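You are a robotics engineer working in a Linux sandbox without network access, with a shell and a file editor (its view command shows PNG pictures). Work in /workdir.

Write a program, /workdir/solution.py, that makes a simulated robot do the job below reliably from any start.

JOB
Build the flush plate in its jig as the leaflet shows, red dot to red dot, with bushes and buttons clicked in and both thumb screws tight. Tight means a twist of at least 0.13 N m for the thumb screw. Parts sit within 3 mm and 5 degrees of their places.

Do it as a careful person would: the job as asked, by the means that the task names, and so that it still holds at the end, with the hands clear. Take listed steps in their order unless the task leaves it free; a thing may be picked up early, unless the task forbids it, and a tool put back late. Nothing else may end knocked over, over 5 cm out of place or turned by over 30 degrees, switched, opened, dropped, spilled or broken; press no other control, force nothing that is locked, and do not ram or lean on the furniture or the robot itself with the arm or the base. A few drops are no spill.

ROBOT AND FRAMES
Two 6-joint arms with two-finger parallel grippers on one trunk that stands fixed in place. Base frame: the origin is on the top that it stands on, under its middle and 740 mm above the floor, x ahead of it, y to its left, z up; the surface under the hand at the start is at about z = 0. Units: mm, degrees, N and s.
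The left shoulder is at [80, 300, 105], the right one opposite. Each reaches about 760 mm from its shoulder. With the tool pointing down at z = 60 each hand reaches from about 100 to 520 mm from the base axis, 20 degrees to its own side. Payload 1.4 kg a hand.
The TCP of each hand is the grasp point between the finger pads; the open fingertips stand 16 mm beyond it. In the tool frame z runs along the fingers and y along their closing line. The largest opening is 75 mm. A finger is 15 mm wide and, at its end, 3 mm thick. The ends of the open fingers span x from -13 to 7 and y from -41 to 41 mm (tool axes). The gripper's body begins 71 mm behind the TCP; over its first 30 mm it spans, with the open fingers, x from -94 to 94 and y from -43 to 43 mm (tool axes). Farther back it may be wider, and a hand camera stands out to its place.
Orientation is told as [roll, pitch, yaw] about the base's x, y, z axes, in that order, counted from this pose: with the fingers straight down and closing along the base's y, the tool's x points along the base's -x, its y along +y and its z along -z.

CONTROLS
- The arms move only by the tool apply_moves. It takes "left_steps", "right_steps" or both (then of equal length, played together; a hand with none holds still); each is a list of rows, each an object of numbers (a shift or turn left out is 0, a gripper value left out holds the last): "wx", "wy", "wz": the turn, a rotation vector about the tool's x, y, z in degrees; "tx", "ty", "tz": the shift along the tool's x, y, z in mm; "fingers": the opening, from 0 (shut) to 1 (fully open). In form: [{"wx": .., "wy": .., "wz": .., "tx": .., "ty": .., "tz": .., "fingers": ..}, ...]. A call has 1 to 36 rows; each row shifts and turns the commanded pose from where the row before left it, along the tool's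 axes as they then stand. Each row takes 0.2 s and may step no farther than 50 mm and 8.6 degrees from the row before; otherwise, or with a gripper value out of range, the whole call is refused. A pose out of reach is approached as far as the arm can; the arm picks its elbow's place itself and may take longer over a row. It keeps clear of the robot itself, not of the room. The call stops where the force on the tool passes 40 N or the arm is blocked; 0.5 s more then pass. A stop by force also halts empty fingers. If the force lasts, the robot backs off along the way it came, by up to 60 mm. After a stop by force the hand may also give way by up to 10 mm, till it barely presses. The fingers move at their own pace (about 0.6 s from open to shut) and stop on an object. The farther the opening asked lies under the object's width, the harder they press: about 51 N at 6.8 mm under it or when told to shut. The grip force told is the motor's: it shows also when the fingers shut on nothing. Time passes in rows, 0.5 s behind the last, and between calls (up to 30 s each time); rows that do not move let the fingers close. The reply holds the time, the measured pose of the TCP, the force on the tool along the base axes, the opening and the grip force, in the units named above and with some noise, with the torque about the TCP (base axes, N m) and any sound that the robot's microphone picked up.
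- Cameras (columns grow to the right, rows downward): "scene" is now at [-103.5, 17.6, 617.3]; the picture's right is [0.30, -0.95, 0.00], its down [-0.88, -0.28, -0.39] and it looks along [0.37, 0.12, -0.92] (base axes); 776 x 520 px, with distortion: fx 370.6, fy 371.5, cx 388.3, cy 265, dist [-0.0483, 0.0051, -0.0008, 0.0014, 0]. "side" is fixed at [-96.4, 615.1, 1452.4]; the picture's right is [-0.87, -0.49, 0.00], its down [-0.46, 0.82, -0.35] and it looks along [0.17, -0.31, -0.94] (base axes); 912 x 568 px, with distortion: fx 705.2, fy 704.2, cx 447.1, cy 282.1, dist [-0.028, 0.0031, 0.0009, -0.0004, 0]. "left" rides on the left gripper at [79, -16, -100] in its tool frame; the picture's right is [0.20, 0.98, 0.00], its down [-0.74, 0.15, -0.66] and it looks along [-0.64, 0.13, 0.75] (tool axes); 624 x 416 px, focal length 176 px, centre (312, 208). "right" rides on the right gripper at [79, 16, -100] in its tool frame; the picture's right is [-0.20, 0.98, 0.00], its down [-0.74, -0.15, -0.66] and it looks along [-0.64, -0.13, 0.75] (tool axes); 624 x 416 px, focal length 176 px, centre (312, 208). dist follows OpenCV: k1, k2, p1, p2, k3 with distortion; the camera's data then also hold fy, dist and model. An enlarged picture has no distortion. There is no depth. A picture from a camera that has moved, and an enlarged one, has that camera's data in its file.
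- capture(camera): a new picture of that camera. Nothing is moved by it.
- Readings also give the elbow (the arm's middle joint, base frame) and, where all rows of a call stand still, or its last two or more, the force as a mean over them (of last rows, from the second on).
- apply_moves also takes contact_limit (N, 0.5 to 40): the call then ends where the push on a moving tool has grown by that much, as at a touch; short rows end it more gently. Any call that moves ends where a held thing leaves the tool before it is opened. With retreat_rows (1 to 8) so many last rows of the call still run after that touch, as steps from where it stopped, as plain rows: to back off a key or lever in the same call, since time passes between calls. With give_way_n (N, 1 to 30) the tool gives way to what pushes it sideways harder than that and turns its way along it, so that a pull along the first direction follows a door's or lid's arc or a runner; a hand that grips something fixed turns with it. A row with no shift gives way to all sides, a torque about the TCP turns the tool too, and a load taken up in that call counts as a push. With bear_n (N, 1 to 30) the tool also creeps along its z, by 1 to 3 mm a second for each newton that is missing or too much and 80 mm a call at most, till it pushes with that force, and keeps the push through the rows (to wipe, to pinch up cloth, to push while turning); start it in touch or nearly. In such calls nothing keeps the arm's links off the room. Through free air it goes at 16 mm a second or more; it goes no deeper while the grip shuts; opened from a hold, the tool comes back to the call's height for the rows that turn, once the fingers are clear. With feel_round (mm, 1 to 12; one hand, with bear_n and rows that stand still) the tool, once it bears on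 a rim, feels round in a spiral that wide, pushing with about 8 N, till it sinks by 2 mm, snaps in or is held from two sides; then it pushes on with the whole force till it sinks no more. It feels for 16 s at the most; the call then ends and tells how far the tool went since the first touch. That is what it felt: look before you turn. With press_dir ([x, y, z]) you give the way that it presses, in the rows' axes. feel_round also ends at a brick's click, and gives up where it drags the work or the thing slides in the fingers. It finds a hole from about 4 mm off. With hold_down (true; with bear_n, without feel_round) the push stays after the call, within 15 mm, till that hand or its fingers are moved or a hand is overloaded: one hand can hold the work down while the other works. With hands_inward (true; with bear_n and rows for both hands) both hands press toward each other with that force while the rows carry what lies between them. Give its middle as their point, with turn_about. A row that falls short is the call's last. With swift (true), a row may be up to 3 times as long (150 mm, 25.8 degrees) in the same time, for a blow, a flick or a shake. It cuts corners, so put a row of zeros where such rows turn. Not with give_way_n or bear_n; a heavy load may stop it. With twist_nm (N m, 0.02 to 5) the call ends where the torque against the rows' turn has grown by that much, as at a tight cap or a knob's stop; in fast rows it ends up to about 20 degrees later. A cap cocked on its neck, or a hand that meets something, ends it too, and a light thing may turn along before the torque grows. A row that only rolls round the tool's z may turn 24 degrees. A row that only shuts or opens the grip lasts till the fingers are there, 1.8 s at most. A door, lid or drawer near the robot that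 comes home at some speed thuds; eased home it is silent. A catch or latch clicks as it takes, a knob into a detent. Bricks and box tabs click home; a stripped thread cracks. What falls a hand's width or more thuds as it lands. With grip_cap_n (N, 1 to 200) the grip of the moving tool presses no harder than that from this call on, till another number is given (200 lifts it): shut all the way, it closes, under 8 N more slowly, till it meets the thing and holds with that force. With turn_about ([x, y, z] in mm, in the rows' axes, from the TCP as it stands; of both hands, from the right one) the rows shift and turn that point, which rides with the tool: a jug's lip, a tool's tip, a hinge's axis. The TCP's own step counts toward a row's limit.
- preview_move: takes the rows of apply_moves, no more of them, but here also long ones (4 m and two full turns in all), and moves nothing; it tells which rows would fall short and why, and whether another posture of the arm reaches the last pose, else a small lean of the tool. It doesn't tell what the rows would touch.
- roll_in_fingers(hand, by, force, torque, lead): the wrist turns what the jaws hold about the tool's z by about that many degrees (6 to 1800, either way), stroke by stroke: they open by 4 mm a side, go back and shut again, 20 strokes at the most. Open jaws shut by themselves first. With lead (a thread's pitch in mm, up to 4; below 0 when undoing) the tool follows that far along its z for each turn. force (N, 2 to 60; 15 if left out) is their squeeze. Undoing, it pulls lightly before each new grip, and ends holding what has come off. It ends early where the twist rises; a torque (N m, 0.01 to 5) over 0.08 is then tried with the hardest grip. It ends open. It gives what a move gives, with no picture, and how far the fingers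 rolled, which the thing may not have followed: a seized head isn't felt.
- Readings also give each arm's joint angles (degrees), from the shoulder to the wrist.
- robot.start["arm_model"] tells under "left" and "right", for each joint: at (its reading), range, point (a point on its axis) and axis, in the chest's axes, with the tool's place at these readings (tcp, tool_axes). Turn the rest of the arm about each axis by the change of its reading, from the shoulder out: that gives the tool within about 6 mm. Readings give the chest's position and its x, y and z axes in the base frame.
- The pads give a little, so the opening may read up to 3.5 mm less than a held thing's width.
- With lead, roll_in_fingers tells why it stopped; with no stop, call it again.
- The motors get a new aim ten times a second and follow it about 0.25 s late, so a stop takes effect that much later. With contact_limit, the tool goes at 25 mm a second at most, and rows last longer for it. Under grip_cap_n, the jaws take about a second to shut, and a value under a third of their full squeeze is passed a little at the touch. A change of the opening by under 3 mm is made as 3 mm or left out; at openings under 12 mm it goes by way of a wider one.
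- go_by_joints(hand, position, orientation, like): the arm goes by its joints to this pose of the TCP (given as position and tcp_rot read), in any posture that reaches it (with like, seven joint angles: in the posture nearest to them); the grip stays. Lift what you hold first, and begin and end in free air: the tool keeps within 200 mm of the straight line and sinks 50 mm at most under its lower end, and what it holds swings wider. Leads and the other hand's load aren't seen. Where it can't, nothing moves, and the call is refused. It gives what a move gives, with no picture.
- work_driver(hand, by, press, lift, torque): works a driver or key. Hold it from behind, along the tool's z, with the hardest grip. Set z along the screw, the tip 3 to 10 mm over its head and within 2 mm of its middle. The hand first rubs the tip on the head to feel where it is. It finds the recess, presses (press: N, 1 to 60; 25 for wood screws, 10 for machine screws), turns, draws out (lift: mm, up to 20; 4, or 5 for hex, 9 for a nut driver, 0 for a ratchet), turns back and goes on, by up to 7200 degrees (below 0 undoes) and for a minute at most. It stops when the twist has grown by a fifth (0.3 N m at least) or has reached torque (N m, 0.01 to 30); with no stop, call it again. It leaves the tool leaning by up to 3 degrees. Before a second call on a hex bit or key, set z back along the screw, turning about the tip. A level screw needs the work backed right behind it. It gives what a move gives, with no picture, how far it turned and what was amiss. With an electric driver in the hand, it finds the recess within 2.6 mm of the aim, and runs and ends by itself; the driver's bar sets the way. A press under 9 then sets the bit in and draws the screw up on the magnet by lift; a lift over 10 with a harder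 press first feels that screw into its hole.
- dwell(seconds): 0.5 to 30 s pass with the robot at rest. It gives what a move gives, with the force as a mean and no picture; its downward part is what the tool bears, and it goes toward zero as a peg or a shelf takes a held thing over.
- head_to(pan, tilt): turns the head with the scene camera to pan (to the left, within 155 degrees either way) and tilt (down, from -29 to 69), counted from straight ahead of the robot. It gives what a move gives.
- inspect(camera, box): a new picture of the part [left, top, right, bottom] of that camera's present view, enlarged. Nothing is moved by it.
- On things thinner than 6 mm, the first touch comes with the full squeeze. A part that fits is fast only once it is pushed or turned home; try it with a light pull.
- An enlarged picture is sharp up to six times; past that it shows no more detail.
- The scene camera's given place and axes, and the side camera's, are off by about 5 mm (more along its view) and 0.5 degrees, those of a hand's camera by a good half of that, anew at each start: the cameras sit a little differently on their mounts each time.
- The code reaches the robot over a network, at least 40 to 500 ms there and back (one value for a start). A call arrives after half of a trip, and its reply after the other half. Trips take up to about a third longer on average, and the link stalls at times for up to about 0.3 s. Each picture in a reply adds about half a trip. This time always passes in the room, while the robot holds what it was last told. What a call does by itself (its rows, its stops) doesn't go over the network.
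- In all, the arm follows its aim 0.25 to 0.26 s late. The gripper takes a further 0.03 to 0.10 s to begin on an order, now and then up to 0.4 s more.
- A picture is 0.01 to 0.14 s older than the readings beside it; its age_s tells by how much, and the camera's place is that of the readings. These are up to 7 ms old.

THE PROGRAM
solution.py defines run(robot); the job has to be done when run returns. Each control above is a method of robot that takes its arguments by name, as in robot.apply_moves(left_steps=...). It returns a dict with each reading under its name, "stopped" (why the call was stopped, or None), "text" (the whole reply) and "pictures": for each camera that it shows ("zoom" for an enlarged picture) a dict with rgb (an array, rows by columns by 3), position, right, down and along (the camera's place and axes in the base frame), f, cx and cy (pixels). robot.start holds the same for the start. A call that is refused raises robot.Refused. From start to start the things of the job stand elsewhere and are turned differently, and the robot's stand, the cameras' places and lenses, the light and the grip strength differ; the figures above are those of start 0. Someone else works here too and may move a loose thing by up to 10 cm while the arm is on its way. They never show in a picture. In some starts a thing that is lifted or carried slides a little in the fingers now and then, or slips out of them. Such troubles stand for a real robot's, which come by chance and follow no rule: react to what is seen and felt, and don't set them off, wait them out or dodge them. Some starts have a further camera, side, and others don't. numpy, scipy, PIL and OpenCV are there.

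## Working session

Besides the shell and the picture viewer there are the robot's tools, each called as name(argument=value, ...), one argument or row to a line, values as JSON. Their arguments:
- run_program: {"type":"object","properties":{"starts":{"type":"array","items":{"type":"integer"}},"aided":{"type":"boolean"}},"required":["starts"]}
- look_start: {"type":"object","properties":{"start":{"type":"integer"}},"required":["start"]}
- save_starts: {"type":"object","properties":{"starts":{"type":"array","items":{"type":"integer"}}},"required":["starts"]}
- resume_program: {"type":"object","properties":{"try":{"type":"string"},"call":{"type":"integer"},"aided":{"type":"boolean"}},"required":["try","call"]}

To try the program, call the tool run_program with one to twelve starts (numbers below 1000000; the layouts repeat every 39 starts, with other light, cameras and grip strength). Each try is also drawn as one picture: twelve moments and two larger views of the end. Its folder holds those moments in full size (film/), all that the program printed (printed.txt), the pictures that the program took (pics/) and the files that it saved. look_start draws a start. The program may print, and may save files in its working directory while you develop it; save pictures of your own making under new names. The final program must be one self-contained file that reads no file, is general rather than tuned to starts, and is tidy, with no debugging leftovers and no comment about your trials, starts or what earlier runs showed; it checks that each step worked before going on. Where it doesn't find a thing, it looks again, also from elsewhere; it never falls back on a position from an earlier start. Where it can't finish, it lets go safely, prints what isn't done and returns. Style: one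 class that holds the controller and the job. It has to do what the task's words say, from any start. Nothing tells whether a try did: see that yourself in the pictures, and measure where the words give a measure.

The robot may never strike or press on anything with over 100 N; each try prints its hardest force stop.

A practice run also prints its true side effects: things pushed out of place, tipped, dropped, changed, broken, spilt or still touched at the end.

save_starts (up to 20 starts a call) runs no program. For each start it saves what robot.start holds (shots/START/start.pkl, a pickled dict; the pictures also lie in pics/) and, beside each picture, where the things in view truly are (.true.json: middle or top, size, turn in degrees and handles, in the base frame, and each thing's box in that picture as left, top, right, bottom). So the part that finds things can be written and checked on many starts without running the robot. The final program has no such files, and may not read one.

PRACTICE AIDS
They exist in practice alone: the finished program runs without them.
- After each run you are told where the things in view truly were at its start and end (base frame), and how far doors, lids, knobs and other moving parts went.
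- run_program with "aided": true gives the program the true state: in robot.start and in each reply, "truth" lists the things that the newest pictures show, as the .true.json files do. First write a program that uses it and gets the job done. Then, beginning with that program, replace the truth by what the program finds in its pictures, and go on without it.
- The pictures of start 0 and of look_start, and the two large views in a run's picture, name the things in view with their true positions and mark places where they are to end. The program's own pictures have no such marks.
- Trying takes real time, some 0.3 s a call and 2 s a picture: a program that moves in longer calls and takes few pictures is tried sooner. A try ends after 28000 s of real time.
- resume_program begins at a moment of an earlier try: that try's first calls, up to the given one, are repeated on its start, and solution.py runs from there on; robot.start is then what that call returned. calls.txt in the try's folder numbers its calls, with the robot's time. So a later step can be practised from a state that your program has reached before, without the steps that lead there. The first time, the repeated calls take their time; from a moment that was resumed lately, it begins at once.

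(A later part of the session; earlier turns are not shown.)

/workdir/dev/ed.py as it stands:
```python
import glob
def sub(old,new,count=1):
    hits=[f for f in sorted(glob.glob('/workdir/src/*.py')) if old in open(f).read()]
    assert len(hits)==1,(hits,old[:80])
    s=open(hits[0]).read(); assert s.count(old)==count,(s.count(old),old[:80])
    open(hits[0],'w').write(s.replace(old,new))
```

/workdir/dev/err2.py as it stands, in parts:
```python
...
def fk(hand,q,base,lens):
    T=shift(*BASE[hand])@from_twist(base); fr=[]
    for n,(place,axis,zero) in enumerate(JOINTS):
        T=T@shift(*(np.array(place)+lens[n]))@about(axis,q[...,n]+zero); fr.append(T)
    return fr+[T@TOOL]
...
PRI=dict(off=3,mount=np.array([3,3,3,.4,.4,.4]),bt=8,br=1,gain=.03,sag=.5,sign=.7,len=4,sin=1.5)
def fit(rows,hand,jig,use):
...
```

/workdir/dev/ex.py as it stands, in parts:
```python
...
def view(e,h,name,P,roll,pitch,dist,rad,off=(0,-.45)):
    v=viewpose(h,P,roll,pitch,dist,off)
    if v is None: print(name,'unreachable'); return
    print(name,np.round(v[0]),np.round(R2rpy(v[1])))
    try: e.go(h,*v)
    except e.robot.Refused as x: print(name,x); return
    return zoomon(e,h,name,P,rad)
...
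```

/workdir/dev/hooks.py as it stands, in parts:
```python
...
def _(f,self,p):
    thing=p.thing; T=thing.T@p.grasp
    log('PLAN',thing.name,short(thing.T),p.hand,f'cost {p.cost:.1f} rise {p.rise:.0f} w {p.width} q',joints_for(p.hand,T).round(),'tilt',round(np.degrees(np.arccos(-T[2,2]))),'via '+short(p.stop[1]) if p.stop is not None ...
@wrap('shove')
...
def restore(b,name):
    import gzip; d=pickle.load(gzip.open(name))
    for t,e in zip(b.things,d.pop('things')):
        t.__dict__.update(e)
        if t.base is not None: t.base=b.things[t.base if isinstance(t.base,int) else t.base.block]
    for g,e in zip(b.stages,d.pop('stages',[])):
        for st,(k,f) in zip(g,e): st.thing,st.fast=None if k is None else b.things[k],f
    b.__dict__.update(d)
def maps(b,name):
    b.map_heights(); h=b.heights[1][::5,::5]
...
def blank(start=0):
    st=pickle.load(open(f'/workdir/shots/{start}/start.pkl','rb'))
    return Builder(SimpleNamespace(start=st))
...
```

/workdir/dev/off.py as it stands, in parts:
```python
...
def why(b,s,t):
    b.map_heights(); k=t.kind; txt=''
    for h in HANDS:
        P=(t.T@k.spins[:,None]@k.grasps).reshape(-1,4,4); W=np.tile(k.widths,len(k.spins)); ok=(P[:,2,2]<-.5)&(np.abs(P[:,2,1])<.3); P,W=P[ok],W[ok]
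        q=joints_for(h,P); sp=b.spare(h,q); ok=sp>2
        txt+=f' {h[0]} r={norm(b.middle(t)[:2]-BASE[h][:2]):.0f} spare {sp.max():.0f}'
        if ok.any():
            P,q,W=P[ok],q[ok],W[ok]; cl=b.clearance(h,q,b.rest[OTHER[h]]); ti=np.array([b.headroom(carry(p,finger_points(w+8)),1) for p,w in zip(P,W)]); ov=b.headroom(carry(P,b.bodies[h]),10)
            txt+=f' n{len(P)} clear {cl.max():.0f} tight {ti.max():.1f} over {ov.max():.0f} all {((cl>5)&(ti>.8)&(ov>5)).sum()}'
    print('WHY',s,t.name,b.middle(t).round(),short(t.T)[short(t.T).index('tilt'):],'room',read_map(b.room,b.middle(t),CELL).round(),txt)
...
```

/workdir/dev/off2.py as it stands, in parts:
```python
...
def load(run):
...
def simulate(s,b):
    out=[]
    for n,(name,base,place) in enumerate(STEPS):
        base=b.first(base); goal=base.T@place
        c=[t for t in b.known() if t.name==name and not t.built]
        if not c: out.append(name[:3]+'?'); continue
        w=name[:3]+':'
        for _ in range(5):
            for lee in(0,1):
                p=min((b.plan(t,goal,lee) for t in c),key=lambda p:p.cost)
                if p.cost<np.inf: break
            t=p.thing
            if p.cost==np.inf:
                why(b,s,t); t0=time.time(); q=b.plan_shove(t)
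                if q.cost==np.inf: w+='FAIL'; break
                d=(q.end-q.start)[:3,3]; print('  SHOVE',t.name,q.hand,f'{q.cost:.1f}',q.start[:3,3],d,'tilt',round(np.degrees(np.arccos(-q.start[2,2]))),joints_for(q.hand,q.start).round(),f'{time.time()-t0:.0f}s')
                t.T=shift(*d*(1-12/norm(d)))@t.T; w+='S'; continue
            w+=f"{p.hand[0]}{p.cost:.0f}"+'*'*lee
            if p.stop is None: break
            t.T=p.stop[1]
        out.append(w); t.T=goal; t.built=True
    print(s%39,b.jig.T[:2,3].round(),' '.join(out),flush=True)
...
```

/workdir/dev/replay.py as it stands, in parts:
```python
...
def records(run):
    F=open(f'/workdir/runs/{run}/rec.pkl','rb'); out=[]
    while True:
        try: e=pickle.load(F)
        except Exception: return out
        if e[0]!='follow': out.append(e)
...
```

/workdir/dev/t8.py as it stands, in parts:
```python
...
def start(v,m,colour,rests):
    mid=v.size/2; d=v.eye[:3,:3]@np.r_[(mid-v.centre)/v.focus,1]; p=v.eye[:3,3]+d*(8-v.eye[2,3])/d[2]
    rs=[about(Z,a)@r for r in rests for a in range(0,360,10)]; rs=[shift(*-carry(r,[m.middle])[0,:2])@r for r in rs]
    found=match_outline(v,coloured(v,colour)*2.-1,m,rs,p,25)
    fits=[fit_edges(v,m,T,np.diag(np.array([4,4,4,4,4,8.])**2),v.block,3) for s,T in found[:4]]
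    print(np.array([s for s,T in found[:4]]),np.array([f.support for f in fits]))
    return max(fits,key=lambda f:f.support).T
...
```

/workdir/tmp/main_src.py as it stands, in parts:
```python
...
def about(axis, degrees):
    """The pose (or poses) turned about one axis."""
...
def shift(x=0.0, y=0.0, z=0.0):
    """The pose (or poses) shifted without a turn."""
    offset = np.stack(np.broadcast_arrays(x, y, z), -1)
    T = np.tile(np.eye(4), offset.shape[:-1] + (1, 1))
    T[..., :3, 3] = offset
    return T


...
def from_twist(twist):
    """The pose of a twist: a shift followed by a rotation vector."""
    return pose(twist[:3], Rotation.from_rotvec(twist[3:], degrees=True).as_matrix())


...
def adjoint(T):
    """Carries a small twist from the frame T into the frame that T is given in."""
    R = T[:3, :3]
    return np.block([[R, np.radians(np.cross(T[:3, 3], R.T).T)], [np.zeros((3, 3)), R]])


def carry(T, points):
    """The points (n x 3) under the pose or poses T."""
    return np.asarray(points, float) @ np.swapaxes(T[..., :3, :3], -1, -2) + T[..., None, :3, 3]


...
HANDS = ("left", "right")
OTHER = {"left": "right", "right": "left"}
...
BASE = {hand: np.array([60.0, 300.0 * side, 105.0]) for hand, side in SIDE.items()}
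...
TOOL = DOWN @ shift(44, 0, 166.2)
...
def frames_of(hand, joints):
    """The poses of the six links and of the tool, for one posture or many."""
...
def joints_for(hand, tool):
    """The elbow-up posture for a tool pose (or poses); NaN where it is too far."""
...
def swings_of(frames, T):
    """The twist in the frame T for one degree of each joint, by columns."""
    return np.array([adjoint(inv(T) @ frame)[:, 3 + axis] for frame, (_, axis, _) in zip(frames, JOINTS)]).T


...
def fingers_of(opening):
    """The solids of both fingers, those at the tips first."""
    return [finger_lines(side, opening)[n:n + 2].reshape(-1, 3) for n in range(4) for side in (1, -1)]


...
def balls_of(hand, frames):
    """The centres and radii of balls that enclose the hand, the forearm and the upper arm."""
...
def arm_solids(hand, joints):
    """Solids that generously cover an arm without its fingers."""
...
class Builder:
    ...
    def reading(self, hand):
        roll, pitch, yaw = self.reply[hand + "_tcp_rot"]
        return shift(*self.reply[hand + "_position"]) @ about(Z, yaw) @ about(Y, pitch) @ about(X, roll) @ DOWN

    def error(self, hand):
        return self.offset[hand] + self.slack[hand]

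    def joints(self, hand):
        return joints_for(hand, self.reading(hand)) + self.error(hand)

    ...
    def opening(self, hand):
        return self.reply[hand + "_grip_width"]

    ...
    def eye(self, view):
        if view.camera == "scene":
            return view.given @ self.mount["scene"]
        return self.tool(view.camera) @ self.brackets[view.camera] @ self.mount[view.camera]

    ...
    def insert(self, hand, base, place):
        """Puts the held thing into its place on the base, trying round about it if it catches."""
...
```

```bash
cd /workdir/tmp && cat > q6.py <<'E'
import sys; sys.path.insert(0,'/workdir/dev')
from replay import *
from scipy.optimize import least_squares
np.set_printoptions(precision=2)
b=blank(0)
for run,h in(('040_start119','right'),('040_start126','right'),('040_start141','left'),('040_start118','left')):
    Q=[];J=[];Ts=[]
    for k,kw,r in records(run):
        if k=='apply_moves' and h+'_steps' in kw: b.reply=r; Q.append(joints_for(h,b.reading(h))); J.append(r[h+'_joint angles']); Ts.append(b.reading(h))
    Q,J=np.array(Q),np.array(J); print(run,Q[0],J[0],Q[40],J[40])
    D=np.c_[J[:,0],J[:,1],J[:,3],J[:,4],J[:,5],J[:,6]]
    for i in range(6):
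        A=np.c_[D[:,i],np.ones(len(D))]; c,*_=np.linalg.lstsq(A,Q[:,i],rcond=None); print('  ',i,c,round(np.std(A@c-Q[:,i]),2),end='')
    print()
E
python3 q6.py;  python3 - <<'E'
import pickle
for s in (0,1,2,3):
    st=pickle.load(open(f'/workdir/shots/{s}/start.pkl','rb')); m=st['arm_model']['left']; print(str(m)[:700] if s==0 else str(m)[:260])
E
```

```text
040_start119 [-60.23   0.07  84.27  70.26   0.34   0.3 ] [-60.2   0.1   0.   84.2  70.3  89.6  -0.3] [-49.6   57.4   43.6   48.01 -14.91 -13.33] [-49.6  57.4   0.   43.7  48.  104.9  13.3]
   0 [ 1. -0.] 0.04   1 [1.   0.01] 0.06   2 [ 1.   -0.02] 0.08   3 [1.   0.01] 0.06   4 [-1.   90.14] 0.05   5 [-1.  0.] 0.05
040_start126 [-39.98 -35.05 120.    69.85   0.16   0.97] [-40.  -35.1   0.  120.   69.9  89.8  -1. ] [ 76.34 -22.99 131.87  65.07  -8.84 -84.84] [ 76.3 -23.    0.  131.9  65.1  98.8  84.8]
   0 [ 1. -0.] 0.04   1 [ 1.   -0.01] 0.05   2 [1.   0.11] 0.05   3 [ 1.   -0.08] 0.05   4 [-1.   90.04] 0.04   5 [-1. -0.] 0.05
040_start141 [59.92  0.26 84.89 70.05  0.28 -0.47] [-59.9   0.3   0.   84.8  70.1  90.3  -0.5] [  13.4    -6.86  128.05   58.6   -16.7  -103.08] [ -13.5   -6.9    0.   128.1   58.6   73.3 -103.1]
   0 [-1.  0.] 0.04   1 [ 1. -0.] 0.04   2 [ 1.   -0.07] 0.07   3 [1.   0.07] 0.07   4 [  1.   -89.95] 0.04   5 [ 1.   -0.02] 0.06
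040_start118 [59.67  0.25 85.31 69.64  0.51  0.02] [-59.7   0.2   0.   85.4  69.6  90.5   0.1] [-30.76  41.61  69.62  39.18  -5.25  -7.77] [30.8 41.6  0.  69.6 39.2 84.7 -7.8]
   0 [-1. -0.] 0.04   1 [1. 0.] 0.05   2 [1. 0.] 0.06   3 [ 1.   -0.05] 0.05   4 [  1. -90.] 0.04   5 [1.   0.01] 0.05
{'at': [0.42, 25.1, 0.0, 75.9, 79.89, 89.62, 0.4], 'range': [[-148.0, 173.0], [-88.0, 118.0], [0.0, 0.0], [2.0, 175.0], [-88.0, 88.0], [2.0, 178.0], [-118.0, 118.0]], 'point': [[60.0, 300.0, -40.9], [80.0, 299.8, 0.0], [80.0, 299.8, 0.0], [192.0, 299.0, 239.1], [443.9, 297.2, 251.3], [482.3, 296.9, 176.7], [442.2, 297.0, 142.0]], 'axis': [[0.0, 0.0, -1.0], [0.0073, 1.0, 0.0], [0.0, 0.0, 0.0], [0.0073, 1.0, 0.0], [0.0073, 1.0, 0.0], [0.9999, -0.0073, -0.0154], [0.0155, 0.0066, 0.9999]], 'slides': [False, False, False, False, False, False, False], 'tcp': [396.2, 296.1, 11.7], 'tool_axes': [[-0.9999, 0.0004, 0.0155], [0.0003, 1.0, -0.0066], [-0.0155, -0.0066, -0.9999]]}
{'at': [0.36, 25.08, 0.0, 75.86, 79.78, 89.76, 0.4], 'range': [[-148.0, 173.0], [-88.0, 118.0], [0.0, 0.0], [2.0, 175.0], [-88.0, 88.0], [2.0, 178.0], [-118.0, 118.0]], 'point': [[60.0, 300.0, -40.9], [80.0, 299.8, 0.0], [80.0, 299.8, 0.0], [191.9, 299.1, 239.
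{'at': [0.4, 25.4, 0.0, 73.41, 81.88, 89.72, 0.42], 'range': [[-148.0, 173.0], [-88.0, 118.0], [0.0, 0.0], [2.0, 175.0], [-88.0, 88.0], [2.0, 178.0], [-118.0, 118.0]], 'point': [[60.0, 300.0, -40.9], [80.0, 299.8, 0.0], [80.0, 299.8, 0.0], [193.2, 299.0, 238.5
{'at': [0.43, 25.16, 0.0, 75.8, 80.03, 89.75, 0.4], 'range': [[-148.0, 173.0], [-88.0, 118.0], [0.0, 0.0], [2.0, 175.0], [-88.0, 88.0], [2.0, 178.0], [-118.0, 118.0]], 'point': [[60.0, 300.0, -40.9], [80.0, 299.8, 0.0], [80.0, 299.8, 0.0], [192.2, 299.0, 239.0
```

```bash
cd /workdir/tmp && cat > q5.py <<'E'
import sys; sys.path.insert(0,'/workdir/dev')
from err2 import *
PRI['bt']=15; PRI['br']=1.5
out=[]
for s in (119,143,126,141,120,123,132,154,118):
    R=pickle.load(open(f'/workdir/tmp/err_{s}.pkl','rb'))
    jig={119:(295,-320),143:(295,-320),126:(194,180),141:(295,280),120:(295,180),123:(295,80),132:(295,180),154:(244,330),118:(295,280)}[s]; jig=shift(*jig)@about(Z,-90)
    for hand in HANDS:
        rows=[r for r in R if r['hand']==hand]
        if sum(r['name']=='jig' for r in rows)<10: continue
        a,c,p,cost=fit(rows,hand,jig,['off','mount','bt','br']); out.append((hand,p))
for ref in((0,25,76,80,0,0),(0,10,105,65,0,0),(0,30,95,55,0,0)):
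    ref=np.array(ref,float)
    E=np.array([fk(h,ref+p['off'],np.r_[p['bt'],p['br'],0],np.zeros((6,3)))[6][:3,3]-frames_of(h,ref)[6][:3,3] for h,p in out]); print(ref,E.mean(0),E.std(0))
print('br',np.mean([p['br'] for h,p in out],0),np.std([p['br'] for h,p in out],0))
for k in('off','mount'): print(k,np.mean([p[k] for h,p in out],0),np.std([p[k] for h,p in out],0))
E
python3 q5.py; cd ..; grep -n "frames_of\|joints_for\|BASE\|arm_solids\|pressing(" src/*.py | cut -c1-150
```

```text
[ 0. 25. 76. 80.  0.  0.] [-0.36 -0.25 -1.62] [0.5  0.67 1.14]
[  0.  10. 105.  65.   0.   0.] [-0.09 -0.1  -2.01] [0.49 1.01 0.76]
[ 0. 30. 95. 55.  0.  0.] [ 0.35 -0.05 -1.59] [0.47 0.75 1.09]
br [ 0.1  -0.79] [0.23 0.39]
off [-0.07  0.46 -0.03  0.11  0.1  -0.24] [0.4  0.22 0.41 2.51 1.57 2.  ]
mount [-0.22  1.43 -0.97 -0.03 -0.04 -0.02] [2.19 1.45 3.03 0.16 0.11 0.13]
src/b_robot.py:6:BASE = {hand: np.array([60.0, 300.0 * side, 105.0]) for hand, side in SIDE.items()}
src/b_robot.py:35:    return np.min([norm(points[..., :2] - BASE[hand][:2], axis=-1) for hand in HANDS], 0)
src/b_robot.py:38:def frames_of(hand, joints):
src/b_robot.py:40:    T, frames = shift(*BASE[hand]), []
src/b_robot.py:47:def joints_for(hand, tool):
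src/b_robot.py:50:    x, y, z = np.moveaxis(wrist[..., :3, 3] - BASE[hand], -1, 0)
src/b_robot.py:78:def pressing(hand, joints, force):
src/b_robot.py:80:    frames = frames_of(hand, joints)
src/b_robot.py:127:def arm_solids(hand, joints):
src/b_robot.py:129:    frames = frames_of(hand, joints)
src/b_robot.py:131:    foot = BASE[hand] * (1, 1, 0)
src/e_class.py:53:        return joints_for(hand, self.reading(hand)) + self.error(hand)
src/e_class.py:56:        return frames_of(hand, self.joints(hand))[6]
src/e_class.py:142:            arm, fingers = arm_solids(hand, self.joints(hand)), fingers_of(self.opening(hand))
src/e_class.py:184:            swings = swings_of(frames_of(hand, self.joints(hand)), T) * ((hand == thing.hand) - (hand == view.camera))
src/e_class.py:228:        mark = min(marks, key=lambda thing: norm(self.middle(thing) - BASE[hand]))
src/f_move.py:6:        solids += [solid for hand in HANDS for solid in arm_solids(hand, FOLDED)[:2]]
src/f_move.py:25:        frames, other = frames_of(hand, joints - self.offset[hand]), OTHER[hand]
src/f_move.py:27:        others, sizes = balls_of(other, frames_of(other, other_joints - self.offset[other]))
src/f_move.py:44:        joints = joints_for(hand, np.stack([poses, shift(z=rise) @ poses]))
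src/f_move.py:49:        raised = joints_for(hand, shift(z=HOVER) @ poses[live])
src/f_move.py:86:        handy = sum(((norm(spots - BASE[hand] * (1, 1, 0), axis=1) - 300) / 120) ** 2 for hand in hands) / len(hands)
src/f_move.py:170:            if gains[n].min() + 1 > best.cost or norm(middle - BASE[hand]) > 760:
src/f_move.py:194:        return np.nan_to_num(np.abs(joints_for(hand, poses) - self.joints(hand)).max(-1)) / 300
src/f_move.py:198:        joints = np.nan_to_num(joints_for(hand, poses))
src/f_move.py:199:        aims = pressing(hand, joints, 26)
src/f_move.py:200:        frames = frames_of(hand, aims - self.offset[hand])
src/f_move.py:207:        swing = np.degrees(np.arctan2(*(T[:2, 3] - BASE[hand][:2])[::-1]))
src/f_move.py:209:        joints = joints_for(hand, shift(*T[:2, 3], T[Z, 3] + heights) @ leans @ shift(*-T[:3, 3]) @ T)
src/f_move.py:223:        swing = np.degrees(np.arctan2(*(point - BASE[hand])[1::-1]))
src/f_move.py:227:        frames = frames_of(hand, joints)
src/f_move.py:248:        poses = frames_of(hand, path)[6]
src/f_move.py:260:        poses = frames_of(hand, path + leads)[6]
src/f_move.py:265:        self.lead[hand] = 0 * DRAG if stopped else path[-1] + leads[-1] - joints_for(hand, self.reading(hand))
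src/f_move.py:284:        miss = norm(self.tool(hand)[:3, 3] - frames_of(hand, waypoints[-1])[6][:3, 3])
src/f_move.py:302:                         self.headroom(carry(frames_of(hand, path)[6], points), 20) - 4])
src/g_job.py:186:        return self.follow(hand, [pressing(hand, self.joints(hand), force)], pace=20, whole=force > 0)
src/g_job.py:227:        joints = joints_for(hand, poses)
src/g_job.py:237:                   - norm(self.middle(screw) - BASE[hand]) / 50)
src/g_job.py:244:            T = frames_of(hand, stroke[0])[6]
```

```bash
cd /workdir && cat > tmp/e4.py <<'E'
import sys; sys.path.insert(0,'/workdir/dev')
from ed import sub
sub('''DOWN = about(Y, 180)
TOOL''','''ROOT = {hand: shift(*place) for hand, place in BASE.items()}
DOWN = about(Y, 180)
TOOL''')
sub('''# How far each joint trails''','''# The posture in which the tool's position is read best.
HOME = np.array([0, 18, 90, 72, 0, 0], float)
# How far each joint trails''')
sub('''def frames_of(hand, joints):
    """The poses of the six links and of the tool, for one posture or many."""
    T, frames = shift(*BASE[hand]), []''','''def frames_of(root, joints):
    """The poses of the six links and of the tool of the arm at the root, for one posture or many."""
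    T, frames = root, []''')
sub('''def joints_for(hand, tool):''','''def joints_for(root, tool):''')
sub('''    wrist = tool @ inv(TOOL)
    x, y, z = np.moveaxis(wrist[..., :3, 3] - BASE[hand], -1, 0)''','''    wrist = inv(root) @ tool @ inv(TOOL)
    x, y, z = np.moveaxis(wrist[..., :3, 3], -1, 0)''')
sub('''    frames = frames_of(hand, joints)
    levers = [''','''    frames = frames_of(ROOT[hand], joints)
    levers = [''')
sub('''def arm_solids(hand, joints):
    """Solids that generously cover an arm without its fingers."""
    frames = frames_of(hand, joints)
''','''def arm_solids(hand, joints):
    """Solids that generously cover an arm without its fingers."""
    frames = frames_of(ROOT[hand], joints)
''')
sub('''        return joints_for(hand, self.reading(hand)) + self.error(hand)

    def tool(self, hand):
        return frames_of(hand, self.joints(hand))[6]
''','''        return joints_for(ROOT[hand], self.reading(hand)) + self.error(hand)

    def frames(self, hand, joints):
        return frames_of(self.root[hand], joints)

    def posture(self, hand, T):
        return joints_for(self.root[hand], T)

    def tool(self, hand):
        return self.frames(hand, self.joints(hand))[6]
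''')
sub('''arm, fingers = arm_solids(hand, self.joints(hand)), fingers_of(self.opening(hand))''','''arm, fingers = arm_solids(hand, self.joints(hand) - self.offset[hand]), fingers_of(self.opening(hand))''')
sub('''            swings = swings_of(frames_of(hand, self.joints(hand)), T) * ((hand == thing.hand) - (hand == view.camera))
            H[:, self.blocks["offset", hand]] = H[:, self.blocks["slack", hand]] = swings
''','''            sign = (hand == thing.hand) - (hand == view.camera)
            swings = sign * swings_of(self.frames(hand, self.joints(hand)), T)
            H[:, self.blocks["offset", hand]] = H[:, self.blocks["slack", hand]] = swings
            H[:, self.blocks["root", hand]] = sign * adjoint(inv(T) @ self.root[hand])
''')
sub('''            self.offset[hand] = self.offset[hand] + change''','''            self.root[hand] = self.root[hand] @ from_twist(change[self.blocks["root", hand]])
            self.offset[hand] = self.offset[hand] + change''')
sub('''        # The filter has six numbers for each thing, for each camera's mount, for each arm's
        # lasting joint offsets and for the slack in its joints.''','''        # The filter has six numbers for each thing, for each camera's mount, for each arm's root,
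        # for the lasting offsets of its joints and for the slack in them.''')
sub('''            doubts["offset", hand] = (1.8, 1.5, 1.5, 2.2, 2.2, 3.0)
''','''            doubts["root", hand] = (1.5, 1.5, 2.5, 0.4, 0.9, 0.1)
            doubts["offset", hand] = (0.7, 0.7, 0.7, 3.0, 2.2, 2.7)
''')
sub('''        self.offset = {hand: np.zeros(6) for hand in HANDS}
''','''        for hand in HANDS:
            self.tie_root(hand)
        self.root = dict(ROOT)
        self.offset = {hand: np.zeros(6) for hand in HANDS}
''')
sub('''    # Where the robot and the things are

''','''    def tie_root(self, hand):
        """The readings are shifted so that the joints' offsets turn the tool at home, but hardly move it."""
        frames = frames_of(ROOT[hand], HOME)
        anchor, tie, root = shift(*frames[6][:3, 3]), np.eye(len(self.P)), self.blocks["root", hand]
        tie[root, root] = adjoint(inv(ROOT[hand]) @ anchor)
        tie[root, self.blocks["offset", hand]] = -tie[root, root][:, :3] @ swings_of(frames, anchor)[:3]
        self.P = tie @ self.P @ tie.T

    # Where the robot and the things are

''')
sub('''        frames, other = frames_of(hand, joints - self.offset[hand]), OTHER[hand]''','''        frames, other = frames_of(ROOT[hand], joints - self.offset[hand]), OTHER[hand]''')
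sub('''balls_of(other, frames_of(other, other_joints''','''balls_of(other, frames_of(ROOT[other], other_joints''')
sub('''joints = joints_for(hand, np.stack([poses''','''joints = self.posture(hand, np.stack([poses''')
sub('''raised = joints_for(hand, shift''','''raised = self.posture(hand, shift''')
sub('''np.abs(joints_for(hand, poses) - self.joints(hand))''','''np.abs(self.posture(hand, poses) - self.joints(hand))''')
sub('''np.nan_to_num(joints_for(hand, poses))''','''np.nan_to_num(self.posture(hand, poses))''')
sub('''frames = frames_of(hand, aims - self''','''frames = frames_of(ROOT[hand], aims - self''')
sub('''joints = joints_for(hand, shift(*T[:2, 3]''','''joints = self.posture(hand, shift(*T[:2, 3]''')
sub('''        frames = frames_of(hand, joints)
        eyes =''','''        frames = self.frames(hand, joints)
        eyes =''')
sub('''poses = frames_of(hand, path)[6]''','''poses = frames_of(ROOT[hand], path)[6]''')
sub('''poses = frames_of(hand, path + leads)[6]''','''poses = frames_of(ROOT[hand], path + leads)[6]''')
sub('''leads[-1] - joints_for(hand, self.reading(hand))''','''leads[-1] + self.error(hand) - self.joints(hand)''')
sub('''- frames_of(hand, waypoints[-1])[6]''','''- self.frames(hand, waypoints[-1])[6]''')
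sub('''carry(frames_of(hand, path)[6], points)''','''carry(self.frames(hand, path)[6], points)''')
sub('''        joints = joints_for(hand, poses)
        order''','''        joints = self.posture(hand, poses)
        order''')
sub('''T = frames_of(hand, stroke[0])[6]''','''T = self.frames(hand, stroke[0])[6]''')
E
python3 tmp/e4.py; grep -n "frames_of(hand\|joints_for(hand\|frames_of(h,\|joints_for(h,\|joints_for(p.hand\|joints_for(q.hand\|joints_for(cam" src/*.py dev/{hooks,off,off2,replay}.py | cut -c1-90
sed -i 's/joints_for(p.hand,/self.posture(p.hand,/g' dev/hooks.py; sed -i 's/joints_for(h,P)/b.posture(h,P)/' dev/off.py; sed -i 's/joints_for(q.hand,/b.posture(q.hand,/' dev/off2.py
python3 - <<'E'
s=open('/workdir/dev/hooks.py').read()
s=s.replace("    b.__dict__.update(d)\n","""    if 'root' not in d:
        P=d.pop('P'); blocks=d.pop('blocks'); b.root=dict(ROOT)
        for k,u in blocks.items():
            for l,v in blocks.items(): b.P[b.blocks[k],b.blocks[l]]=P[u,v]
        for h in HANDS: r=b.blocks['root',h]; b.P[r]=0; b.P[:,r]=0; b.P[r,r]=np.eye(6)*1e-6
    b.__dict__.update(d)
""")
open('/workdir/dev/hooks.py','w').write(s)
E
```

```text
dev/hooks.py:68:    log('PLAN',thing.name,short(thing.T),p.hand,f'cost {p.cost:.1f} rise {
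dev/hooks.py:71:    thing=p.thing; log('SHOVE',thing.name,short(thing.T),p.hand,f'cost {p.
dev/off.py:33:        q=joints_for(h,P); sp=b.spare(h,q); ok=sp>2
dev/off2.py:32:                d=(q.end-q.start)[:3,3]; print('  SHOVE',t.name,q.hand,f'{q
```

```bash
cd /workdir && grep -nE "PLAN|SINK|TRUTH|SETBACK|SLID" runs/040_start123/log.txt | sed -n '/PLAN rocker/,$p' | head -42 | cut -d: -f2- | cut -c1-150; grep -E "PLAN bush|SINK bush|TRUTH bush|SETBACK" runs/040_start150/log.txt | head -24 | cut -c1-140
```

```text
[ 392  582.6] PLAN rocker [ 520.1 -408.8    4.2] tilt 2.6 yaw -70.7 right cost 4.3 rise 6 w 12 q [ -8.  37.  80.  51. -18. -61.] tilt 22 
[ 404  601.3] TRUTH rocker r est-true [-1.5 -1.2  1.4] deep -1.8 side 1.4 tilt 2  1.6 
[ 406  604.1] TRUTH rocker r est-true [-0.6 -1.5  0.6] deep -1.6 side 0.5 tilt 1  0.1 
[ 411  615.1] SINK rocker True from [-0.   0.4 11.3] to [-0.7  0.5  1.4] early 0.0
[ 416  619.0] PLAN rocker [ 131.5 -252.3    4.3] tilt 1.5 yaw -82.9 right cost 13.4 rise 6 w 38 q [ 23.  -2. 140.  62.   6. -15.] tilt 21 via [  70.  
[ 432  643.0] PLAN rocker [  70.  -114.2    4.3] tilt 0.0 yaw -90.0 left cost 1.7 rise 6 w 12 q [-89.  31.  88.  53.  -0.  -1.] tilt 8 
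[ 445  664.3] TRUTH rocker l est-true [0.1 1.7 0.9] deep -1.8 side 0.5 tilt 3  0.4 
[ 447  666.7] TRUTH rocker l est-true [0.1 1.8 1.7] deep -2.5 side 0.4 tilt 2  0.2 
[ 451  674.9] SINK rocker False from [ 0.2 -0.2 10.9] to [ 1.2 -0.3 10.6] early 0.0
[ 453  675.9] TRUTH rocker l est-true [0.  2.6 1.1] deep -2.6 side 1.0 tilt 2  0.5 
[ 459  686.6] SINK rocker False from [ 0.7 -0.1 10.3] to [0.4 0.7 3.1] early 0.0
[ 461  687.5] TRUTH rocker l est-true [0.9 1.5 1.6] deep -2.1 side 1.1 tilt 3  0.2 
[ 466  697.4] SINK rocker False from [0.5 0.7 9.7] to [ 0.7 -0.   2.5] early 0.0
[ 468  698.3] TRUTH rocker l est-true [0.5 1.7 1. ] deep -1.9 side 0.9 tilt 2  0.4 
[ 475  709.4] SINK rocker False from [ 0.9 -0.7 11.1] to [ 1.3  0.  10.6] early 0.0
[ 478  711.3] TRUTH rocker l est-true [0.3 1.7 0.8] deep -1.8 side 0.7 tilt 3  0.4 
[ 482  720.1] SINK rocker False from [ 0.4 -0.9 10.7] to [0.6 0.9 2.5] early 0.0
[ 484  721.0] TRUTH rocker l est-true [1.  1.5 0.5] deep -1.3 side 1.3 tilt 2  0.3 
[ 489  734.3] SINK rocker False from [-0.7  0.  11.3] to [-0.4  3.4  2.7] early 0.0
[ 491  735.2] TRUTH rocker l est-true [1.1 1.1 1.6] deep -1.8 side 1.3 tilt 2  0.6 
[ 496  745.0] SINK rocker False from [-0.2  0.9 10.3] to [ 0.4 -1.5  2.4] early 0.0
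[ 498  746.0] TRUTH rocker l est-true [0.5 1.2 0.9] deep -1.4 side 0.7 tilt 2  0.1 
[ 505  757.3] SINK rocker False from [ 0.9 -0.7 10.8] to [ 1.2 -0.3 10.5] early 0.0
[ 508  759.1] TRUTH rocker l est-true [1.  1.4 1.6] deep -2.0 side 1.2 tilt 2  0.4 
[ 513  768.2] SINK rocker False from [-0.4  0.8  9.4] to [ 0.8 -1.2  3. ] early 0.0
[ 515  769.2] TRUTH rocker l est-true [0.5 2.2 1.7] deep -2.7 side 0.8 tilt 2  0.4 
[ 519  778.0] SINK rocker False from [-0.2  0.6 10.4] to [0.6 2.4 2.7] early 0.0
[ 521  779.0] TRUTH rocker l est-true [0.8 1.1 1. ] deep -1.4 side 0.9 tilt 2  0.9 
[ 527  789.6] SINK rocker False from [-0.2  1.   9.5] to [ 0.9 -0.6  2.3] early 0.0
[ 528  790.6] SETBACK put in a rocker : the rocker does not go into its place
[ 541  806.0] PLAN rocker [174.2  20.    4.3] tilt 0.0 yaw 0.0 left cost 0.7 rise 6 w 12 q [-65.  13. 115.  52.  -0.  65.] tilt 0 
[ 553  820.8] SLID rocker 0.64 chi 3 -> 0.80
[ 553  820.8] TRUTH rocker l est-true [-0.4  2.4  3.2] deep -4.0 side 0.1 tilt 2  3.1 
[ 555  823.4] TRUTH rocker l est-true [-0.3  2.4  1.8] deep -3.0 side 0.6 tilt 5  0.7 
[ 560  832.9] SINK rocker False from [ 0.2  0.7 10.2] to [-0.1  0.6  4. ] early 0.0
[ 562  833.9] TRUTH rocker l est-true [0.2 1.6 2.1] deep -2.6 side 0.4 tilt 4  0.3 
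[ 569  845.0] SINK rocker False from [ 0.5 -0.6 11.4] to [ 1.5 -0.1 11.3] early 0.0
[ 571  845.9] TRUTH rocker l est-true [0.8 1.9 2.6] deep -3.1 side 1.1 tilt 4  0.3 
[ 576  856.2] SINK rocker False from [-0.3  0.6  9.6] to [ 0.6 -0.4  4.4] early 0.0
[ 578  857.2] TRUTH rocker l est-true [0.7 2.8 1.5] deep -2.9 side 1.5 tilt 4  0.4 
[ 585  868.5] SINK rocker False from [ 1.2 -0.2 11.2] to [ 1.4  0.  11. ] early 0.0
[ 587  869.5] TRUTH rocker l est-true [0.  2.5 1.8] deep -3.0 side 0.8 tilt 4  0.5 
[  70  126.0] PLAN bush [107.8  47.8   8.2] tilt 0.6 yaw -1.0 left cost 0.7 rise 6 w 18 q [-65.   3. 126.  52.  -7.  79.] tilt 7 
[  83  143.8] TRUTH bush l est-true [-0.2  0.5  0.2] deep -0.5 side 0.3 tilt 1  1.2 
[  85  146.4] TRUTH bush l est-true [-0.1  0.  -0.3] deep 0.2 side 0.2 tilt 1  0.8 
[  89  154.4] SINK bush False from [-0.8  1.   9.3] to [2.4 3.  7.9] early 2.5
[  91  155.3] TRUTH bush l est-true [-0.4  0.6  0. ] deep -0.4 side 0.6 tilt 1  1.0 
[  96  161.1] SINK bush True from [-0.5 -0.2 10.4] to [-0.3  0.8  1.6] early 2.5
[ 110  170.4] PLAN bush [394.6 -82.9   8.1] tilt 0.8 yaw 6.4 left cost 1.3 rise 6 w 18 q [-48.  44.  67.  47.  -8. -19.] tilt 23 
[ 123  186.4] TRUTH bush l est-true [-0.1  1.6  0.2] deep -1.5 side 0.8 tilt 2  0.5 
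[ 125  189.1] TRUTH bush l est-true [-0.   1.6  0.9] deep -1.8 side 0.2 tilt 2  0.6 
[ 129  197.8] SINK bush False from [-0.5  0.9  9.5] to [-0.1  0.8  2.3] early 0.0
[ 131  198.8] TRUTH bush l est-true [0.5 2.5 0.3] deep -2.2 side 1.4 tilt 2  0.3 
[ 136  208.1] SINK bush False from [-0.7 -0.2 10.2] to [0.2 0.6 8.5] early 0.0
[ 138  209.0] TRUTH bush l est-true [-0.2  2.8  1.1] deep -2.9 side 0.6 tilt 2  0.4 
[ 143  218.3] SINK bush False from [-1.1  0.1  9. ] to [0.1 0.9 2.5] early 0.0
[ 146  220.2] TRUTH bush l est-true [0.7 2.8 1.1] deep -2.9 side 1.2 tilt 2  0.3 
[ 149  227.4] SINK bush False from [-0.3  0.4 10.8] to [ 2.4 -0.4  9.3] early 0.0
[ 151  228.3] TRUTH bush l est-true [0.3 1.4 0.9] deep -1.6 side 0.5 tilt 2  0.5 
[ 155  236.6] SINK bush False from [ 0.3  0.1 10. ] to [ 0.4 -0.6  9.3] early 0.0
[ 157  237.5] TRUTH bush l est-true [0.4 2.2 0.4] deep -2.0 side 1.1 tilt 2  0.3 
[ 160  244.7] SINK bush False from [0.4 0.5 9.6] to [2.9 0.5 8.9] early 0.0
[ 162  245.7] TRUTH bush l est-true [-0.3  1.7  0.7] deep -1.8 side 0.4 tilt 2  0.6 
[ 166  254.5] SINK bush False from [-0.4 -1.2 10.3] to [1.3 0.2 2.9] early 0.0
[ 168  255.4] TRUTH bush l est-true [-0.6  2.4  1.1] deep -2.7 side 0.5 tilt 2  0.5 
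[ 173  264.5] SINK bush False from [ 0.1 -0.3 10.2] to [ 0.6 -0.9  9.4] early 0.0
```

```bash
cd /workdir && sed -n '/PLAN frame/,$p' runs/040_start139/log.txt | grep -vE "apply" | head -16 | cut -c1-170; echo; grep -B7 -A3 "SETBACK put in a green rod : the green rod does not sit" runs/040_start150/log.txt | cut -c1-190; grep "PLAN green" runs/040_start150/log.txt | cut -c1-200; echo; grep -B2 "arm falls short" runs/040_start126/log.txt | cut -c1-260 | head -12; grep -B12 -m1 "cannot get there" runs/040_start141/log.txt | cut -c1-190; grep -n "rocker = \|bush = " tmp/src_bak2/c_parts.py
```

```text
[  28   48.1] PLAN frame [428.3 432.2  -0.1] tilt 0.1 yaw 1.9 left cost 2.5 rise 6 w 7 q [22. 33. 83. 61.  7. 70.] tilt 8 
[  31   53.6] see l jig  OK sup 0.80 seen 0.91 chi 2.5 d [23.9 17.7 -7.1  2.8 -2.8 -1.2] [408.5 197.5  -0. ] tilt 0.0 yaw -135.4
[  31   53.6] see l rack  OK sup 0.86 seen 0.99 chi 1.8 d [-0.7  0.1 -0.9  0.3 -0.  -0.1] [159.2  -5.2   0.1] tilt 0.2 yaw -135.2
[  33   57.8] see l jig  OK sup 0.82 seen 0.43 chi 1.1 d [ 0.9 -3.8 -0.2 -0.1 -0.2  0.4] [407.8 198.6   0. ] tilt 0.0 yaw -135.3
[  33   57.8] see l rack  OK sup 0.89 seen 0.98 chi 4.5 d [-1.2 -0.2 -0.4  0.4 -0.1 -0.1] [159.3  -4.7   0.1] tilt 0.3 yaw -135.2
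[  35   63.8] see l jig  NO sup 0.00 seen 0.00 chi 0.0 d [0. 0. 0. 0. 0. 0.] [407.5 199.3   0. ] tilt 0.0 yaw -135.2
[  35   63.8] see l rack  OK sup 0.91 seen 1.00 chi 2.7 d [ 3.4  7.   2.1  1.1 -0.4 -0.1] [159.3  -4.4   0.1] tilt 0.3 yaw -135.1
[  37   71.7] see l jig  OK sup 0.52 seen 1.05 chi 0.4 d [ 2.5 -1.2  0.2 -0.1 -0.3 -0.4] [407.2 199.8   0. ] tilt 0.0 yaw -135.2
[  37   71.7] see l rack  NO sup 0.00 seen 0.00 chi 0.0 d [0. 0. 0. 0. 0. 0.] [159.2  -4.4   0.1] tilt 0.3 yaw -135.1
[  38   71.7] see l frame  NO sup 0.22 seen 0.98 chi 3.3 d [ 0.8  1.3 -3.1 -0.5 -0.  -0.2] [426.2 435.   -0.1] tilt 0.1 yaw 2.2
[  38   71.7] recognise 37 [420. 450.] frame -> frame [407.9 451.1  -0.1] tilt 0.0 yaw 2.7 frame:0.73(0.79,1) frame:0.70(0.74,1) plate:0.48(0.46,1)
[  39   71.7] see l frame  OK sup 0.70 seen 0.97 chi 4.2 d [-0.5 -0.1 -4.7  0.3  0.7 -0.1] [408.6 450.1  -0.1] tilt 0.1 yaw 2.6
[  39   71.7] PLAN frame [408.6 450.1  -0.1] tilt 0.1 yaw 2.6 left cost 2.3 rise 6 w 7 q [25. 31. 87. 59.  7. 67.] tilt 8 
[  41   74.8] see l jig  NO sup 0.22 seen 0.94 chi 1.0 d [ 2.8 -1.3 -0.  -0.2 -0.4 -0.2] [407.3 199.9   0. ] tilt 0.0 yaw -135.2
[  41   74.8] see l rack  NO sup 0.00 seen 0.00 chi 0.0 d [0. 0. 0. 0. 0. 0.] [159.3  -4.3   0.2] tilt 0.3 yaw -135.1
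[  42   74.8] see l frame  OK sup 0.70 seen 0.98 chi 1.4 d [-0.9 -1.7 -0.8 -0.   0.3 -0.3] [409.  449.4  -0.1] tilt 0.1 yaw 2.5

[ 380  555.2] see l green rod  OK sup 0.51 seen 1.00 chi 5.7 d [ 0.3 -0.5 -0.2 -0.2  0.7  0.9] [211.7 215.2  18.2] tilt 5.5 yaw 8.4
[ 381  555.2]   apply l 5  f=32 -> [216.6 212.3  50.2] F [-0.3 -1.3  1.6] w 34.8 0.1  
[ 382  557.9] see l green rod  OK sup 0.51 seen 1.00 chi 12.8 d [-1.2  1.  -0.6  0.7  0.8 -0.3] [211.9 215.   18.2] tilt 5.6 yaw 8.1
[ 383  557.9]   apply l 5 {'contact_limit': 12}  -> [215.3 213.2  36.9] F [0.3 0.3 0.7] w 31.9 0.0  
[ 384  560.1]   apply l 1 {'grip_cap_n': 30} f=0 -> [214.6 213.8  35.2] F [-0.6  0.3 -0.5] w 13.8 27.1  
[ 385  561.8]   apply l 6   -> [214.6 214.3  76.3] F [-0.4  0.3 -1.7] w 13.8 26.5  
[ 386  563.8] see l green rod held NO sup 0.18 seen 0.73 chi 2.7 d [-0.  -0.5 -0.7 -1.4  0.4 -0. ] [211.2 216.4  58.9] tilt 5.7 yaw 7.9
[ 386  563.8] SETBACK put in a green rod : the green rod does not sit in the fingers as it should
[ 387  563.8]   apply l 1  f=0 -> [214.7 214.2  76.3] F [-0.4 -0.7 -1.4] w 13.8 26.5  
[ 388  565.1]   apply l 1   -> [214.7 214.2  76.3] F [-0.3 -0.5 -1.6] w 13.8 27.1  
[ 389  566.0]   apply l 1   -> [214.7 214.4  97.6] F [-0.9 -0.2 -1.7] w 13.8 26.8  
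[ 373  547.0] PLAN green rod [209.6 212.8  24.6] tilt 75.0 yaw 34.6 left cost 9.0 rise 6 w 14 q [-23. -18. 140.  54.   6.  57.] tilt 8 via [272.7 534.2   7. ] tilt 80.0 yaw 150.0
[ 377  552.1] PLAN green rod [211.4 215.6  18.2] tilt 4.8 yaw 7.7 left cost 1.6 rise 26 w 14 q [-18. -16. 139.  55.   2.  56.] tilt 3 

[ 200  286.4] see r bush  OK sup 0.46 seen 1.00 chi 42.8 d [ 4.5  4.  -5.2 -0.  -0.2 -0.9] [ 51.4 181.9   7.9] tilt 1.6 yaw -1.3
[ 201  286.4]   apply r 1   -> [ 29.7 194.6  81.8] F [0.5 0.8 1.4] w 42.0 0.0  {'right hand out of reach, approached as far as the arm can': "row 1 (row 1: the arm would meet the robot's body; short by 24.0 mm and 2.0 degrees)"}
[ 201  287.4] SETBACK put in a bush : the right arm falls short
--
[ 513  694.3]   apply l 21   -> [241.3 575.  223.1] F [-1.1 -4.7 -4.7] w 74.6 0.1  
[ 514  699.9]   apply r 21  f=75 -> [  23.  -174.7   75.9] F [ 0.5 -0.4  0. ] w 74.7 0.0  {'right hand out of reach, approached as far as the arm can': "row 19 (row 19: the arm would meet the robot's body; short by 6.0 mm and 2.0 degrees)"}
[ 514  704.3] SETBACK put in a rocker : the right arm falls short
--
[ 518  707.3] PLAN rocker [   9.1 -173.     4.4] tilt 0.2 yaw 99.2 right cost 13.7 rise 6 w 12 q [107.   5. 134.  64.   3.  -7.] tilt 23 via [262.3 -17.1   4.3] tilt 0.0 yaw -30.0
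[ 519  707.3]   apply r 4  f=75 -> [  20.9 -177.1   94.4] F [1.8 0.6 2. ] w 74.7 0.1  {'right hand out of reach, approached as far as the arm can': "row 2 (row 2: the arm would meet the robot's body; short by 11.0 mm and 4.0 degrees)"}
[ 519  708.9] SETBACK put in a rocker : the right arm falls short
--
[ 181  254.6] see s blue rod  OK sup 0.81 seen 1.00 chi 0.4 d [ 0.4  0.  -0.1 -0.   0.2  0.4] [127.1 280.5   6.8] tilt 81.7 yaw -96.3
[ 183  257.1] see s jig  OK sup 0.84 seen 0.76 chi 0.2 d [ 0.1  0.3  0.1 -0.   0.   0. ] [286.7 291.    0.2] tilt 0.2 yaw -88.4
[ 183  257.1] see s rack  OK sup 0.90 seen 0.97 chi 1.1 d [ 0.6  0.3  0.3  0.  -0.  -0. ] [320.6 -62.    0.1] tilt 0.2 yaw -79.3
[ 185  259.6] see s jig  OK sup 0.77 seen 0.87 chi 0.4 d [ 0.2 -0.3 -0.2  0.  -0.   0. ] [286.7 291.    0.1] tilt 0.2 yaw -88.4
[ 185  259.6] see s rack  OK sup 0.96 seen 0.96 chi 0.1 d [-0.2 -0.   0.1  0.  -0.  -0. ] [320.6 -62.    0.1] tilt 0.2 yaw -79.3
[ 185  259.6] SHOVE blue rod [127.1 280.6   6.8] tilt 81.7 yaw -96.3 left cost 10.2 q [-48.   5. 139.  69.  17.  50.] tilt 37 [121.4 253.4  17.4] -> [129.3 277.2  17.5]
[ 186  259.6]   apply l 18  f=75 -> [138.  237.2 136.9] F [ 1.1 -0.5  0.6] w 74.9 0.1  {'left hand out of reach, approached as far as the arm can': 'row 17 (row 17: joint 4 at its end (1 is 
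[ 187  275.9] see l jig  OK sup 0.85 seen 0.46 chi 4.0 d [ 5.9 -0.3  0.6 -0.1 -0.6 -0.5] [286.6 291.1   0.2] tilt 0.2 yaw -88.4
[ 187  275.9] see l rack  OK sup 0.94 seen 0.96 chi 1.2 d [ 0.   0.5 -0.9 -0.1  0.1  0.1] [320.6 -61.9   0.1] tilt 0.2 yaw -79.3
[ 187  275.9] see l frame  OK sup 0.75 seen 0.79 chi 0.3 d [-0.  -0.   0.2 -0.1  0.   0. ] [286.8 290.6  18.1] tilt 0.2 yaw -88.4
[ 188  275.9] see l blue rod  OK sup 0.76 seen 0.27 chi 2.9 d [ 0.6 -0.3  1.5 -0.2  0.2 -0.2] [126.7 280.1   6.8] tilt 82.0 yaw -96.2
[ 189  275.9]   apply l 1 {'grip_cap_n': 15} f=0 -> [137.5 238.2 135.8] F [-0.1  0.2 -0.5] w 0.0 25.6  
[ 189  281.9] SETBACK put in a blue rod : the arm cannot get there
86:    bush = model_of([lathe([(9, 0), (9, 10)]), lathe([(4.6, -8), (6, -5), (6, 0)])], [(0, 0, 8.5, 3.5)], 1.5)
93:    rocker = model_of([box(-33.2, 4.8, -6, 6, -4.5, 4.5), pins], step=1.5)
```

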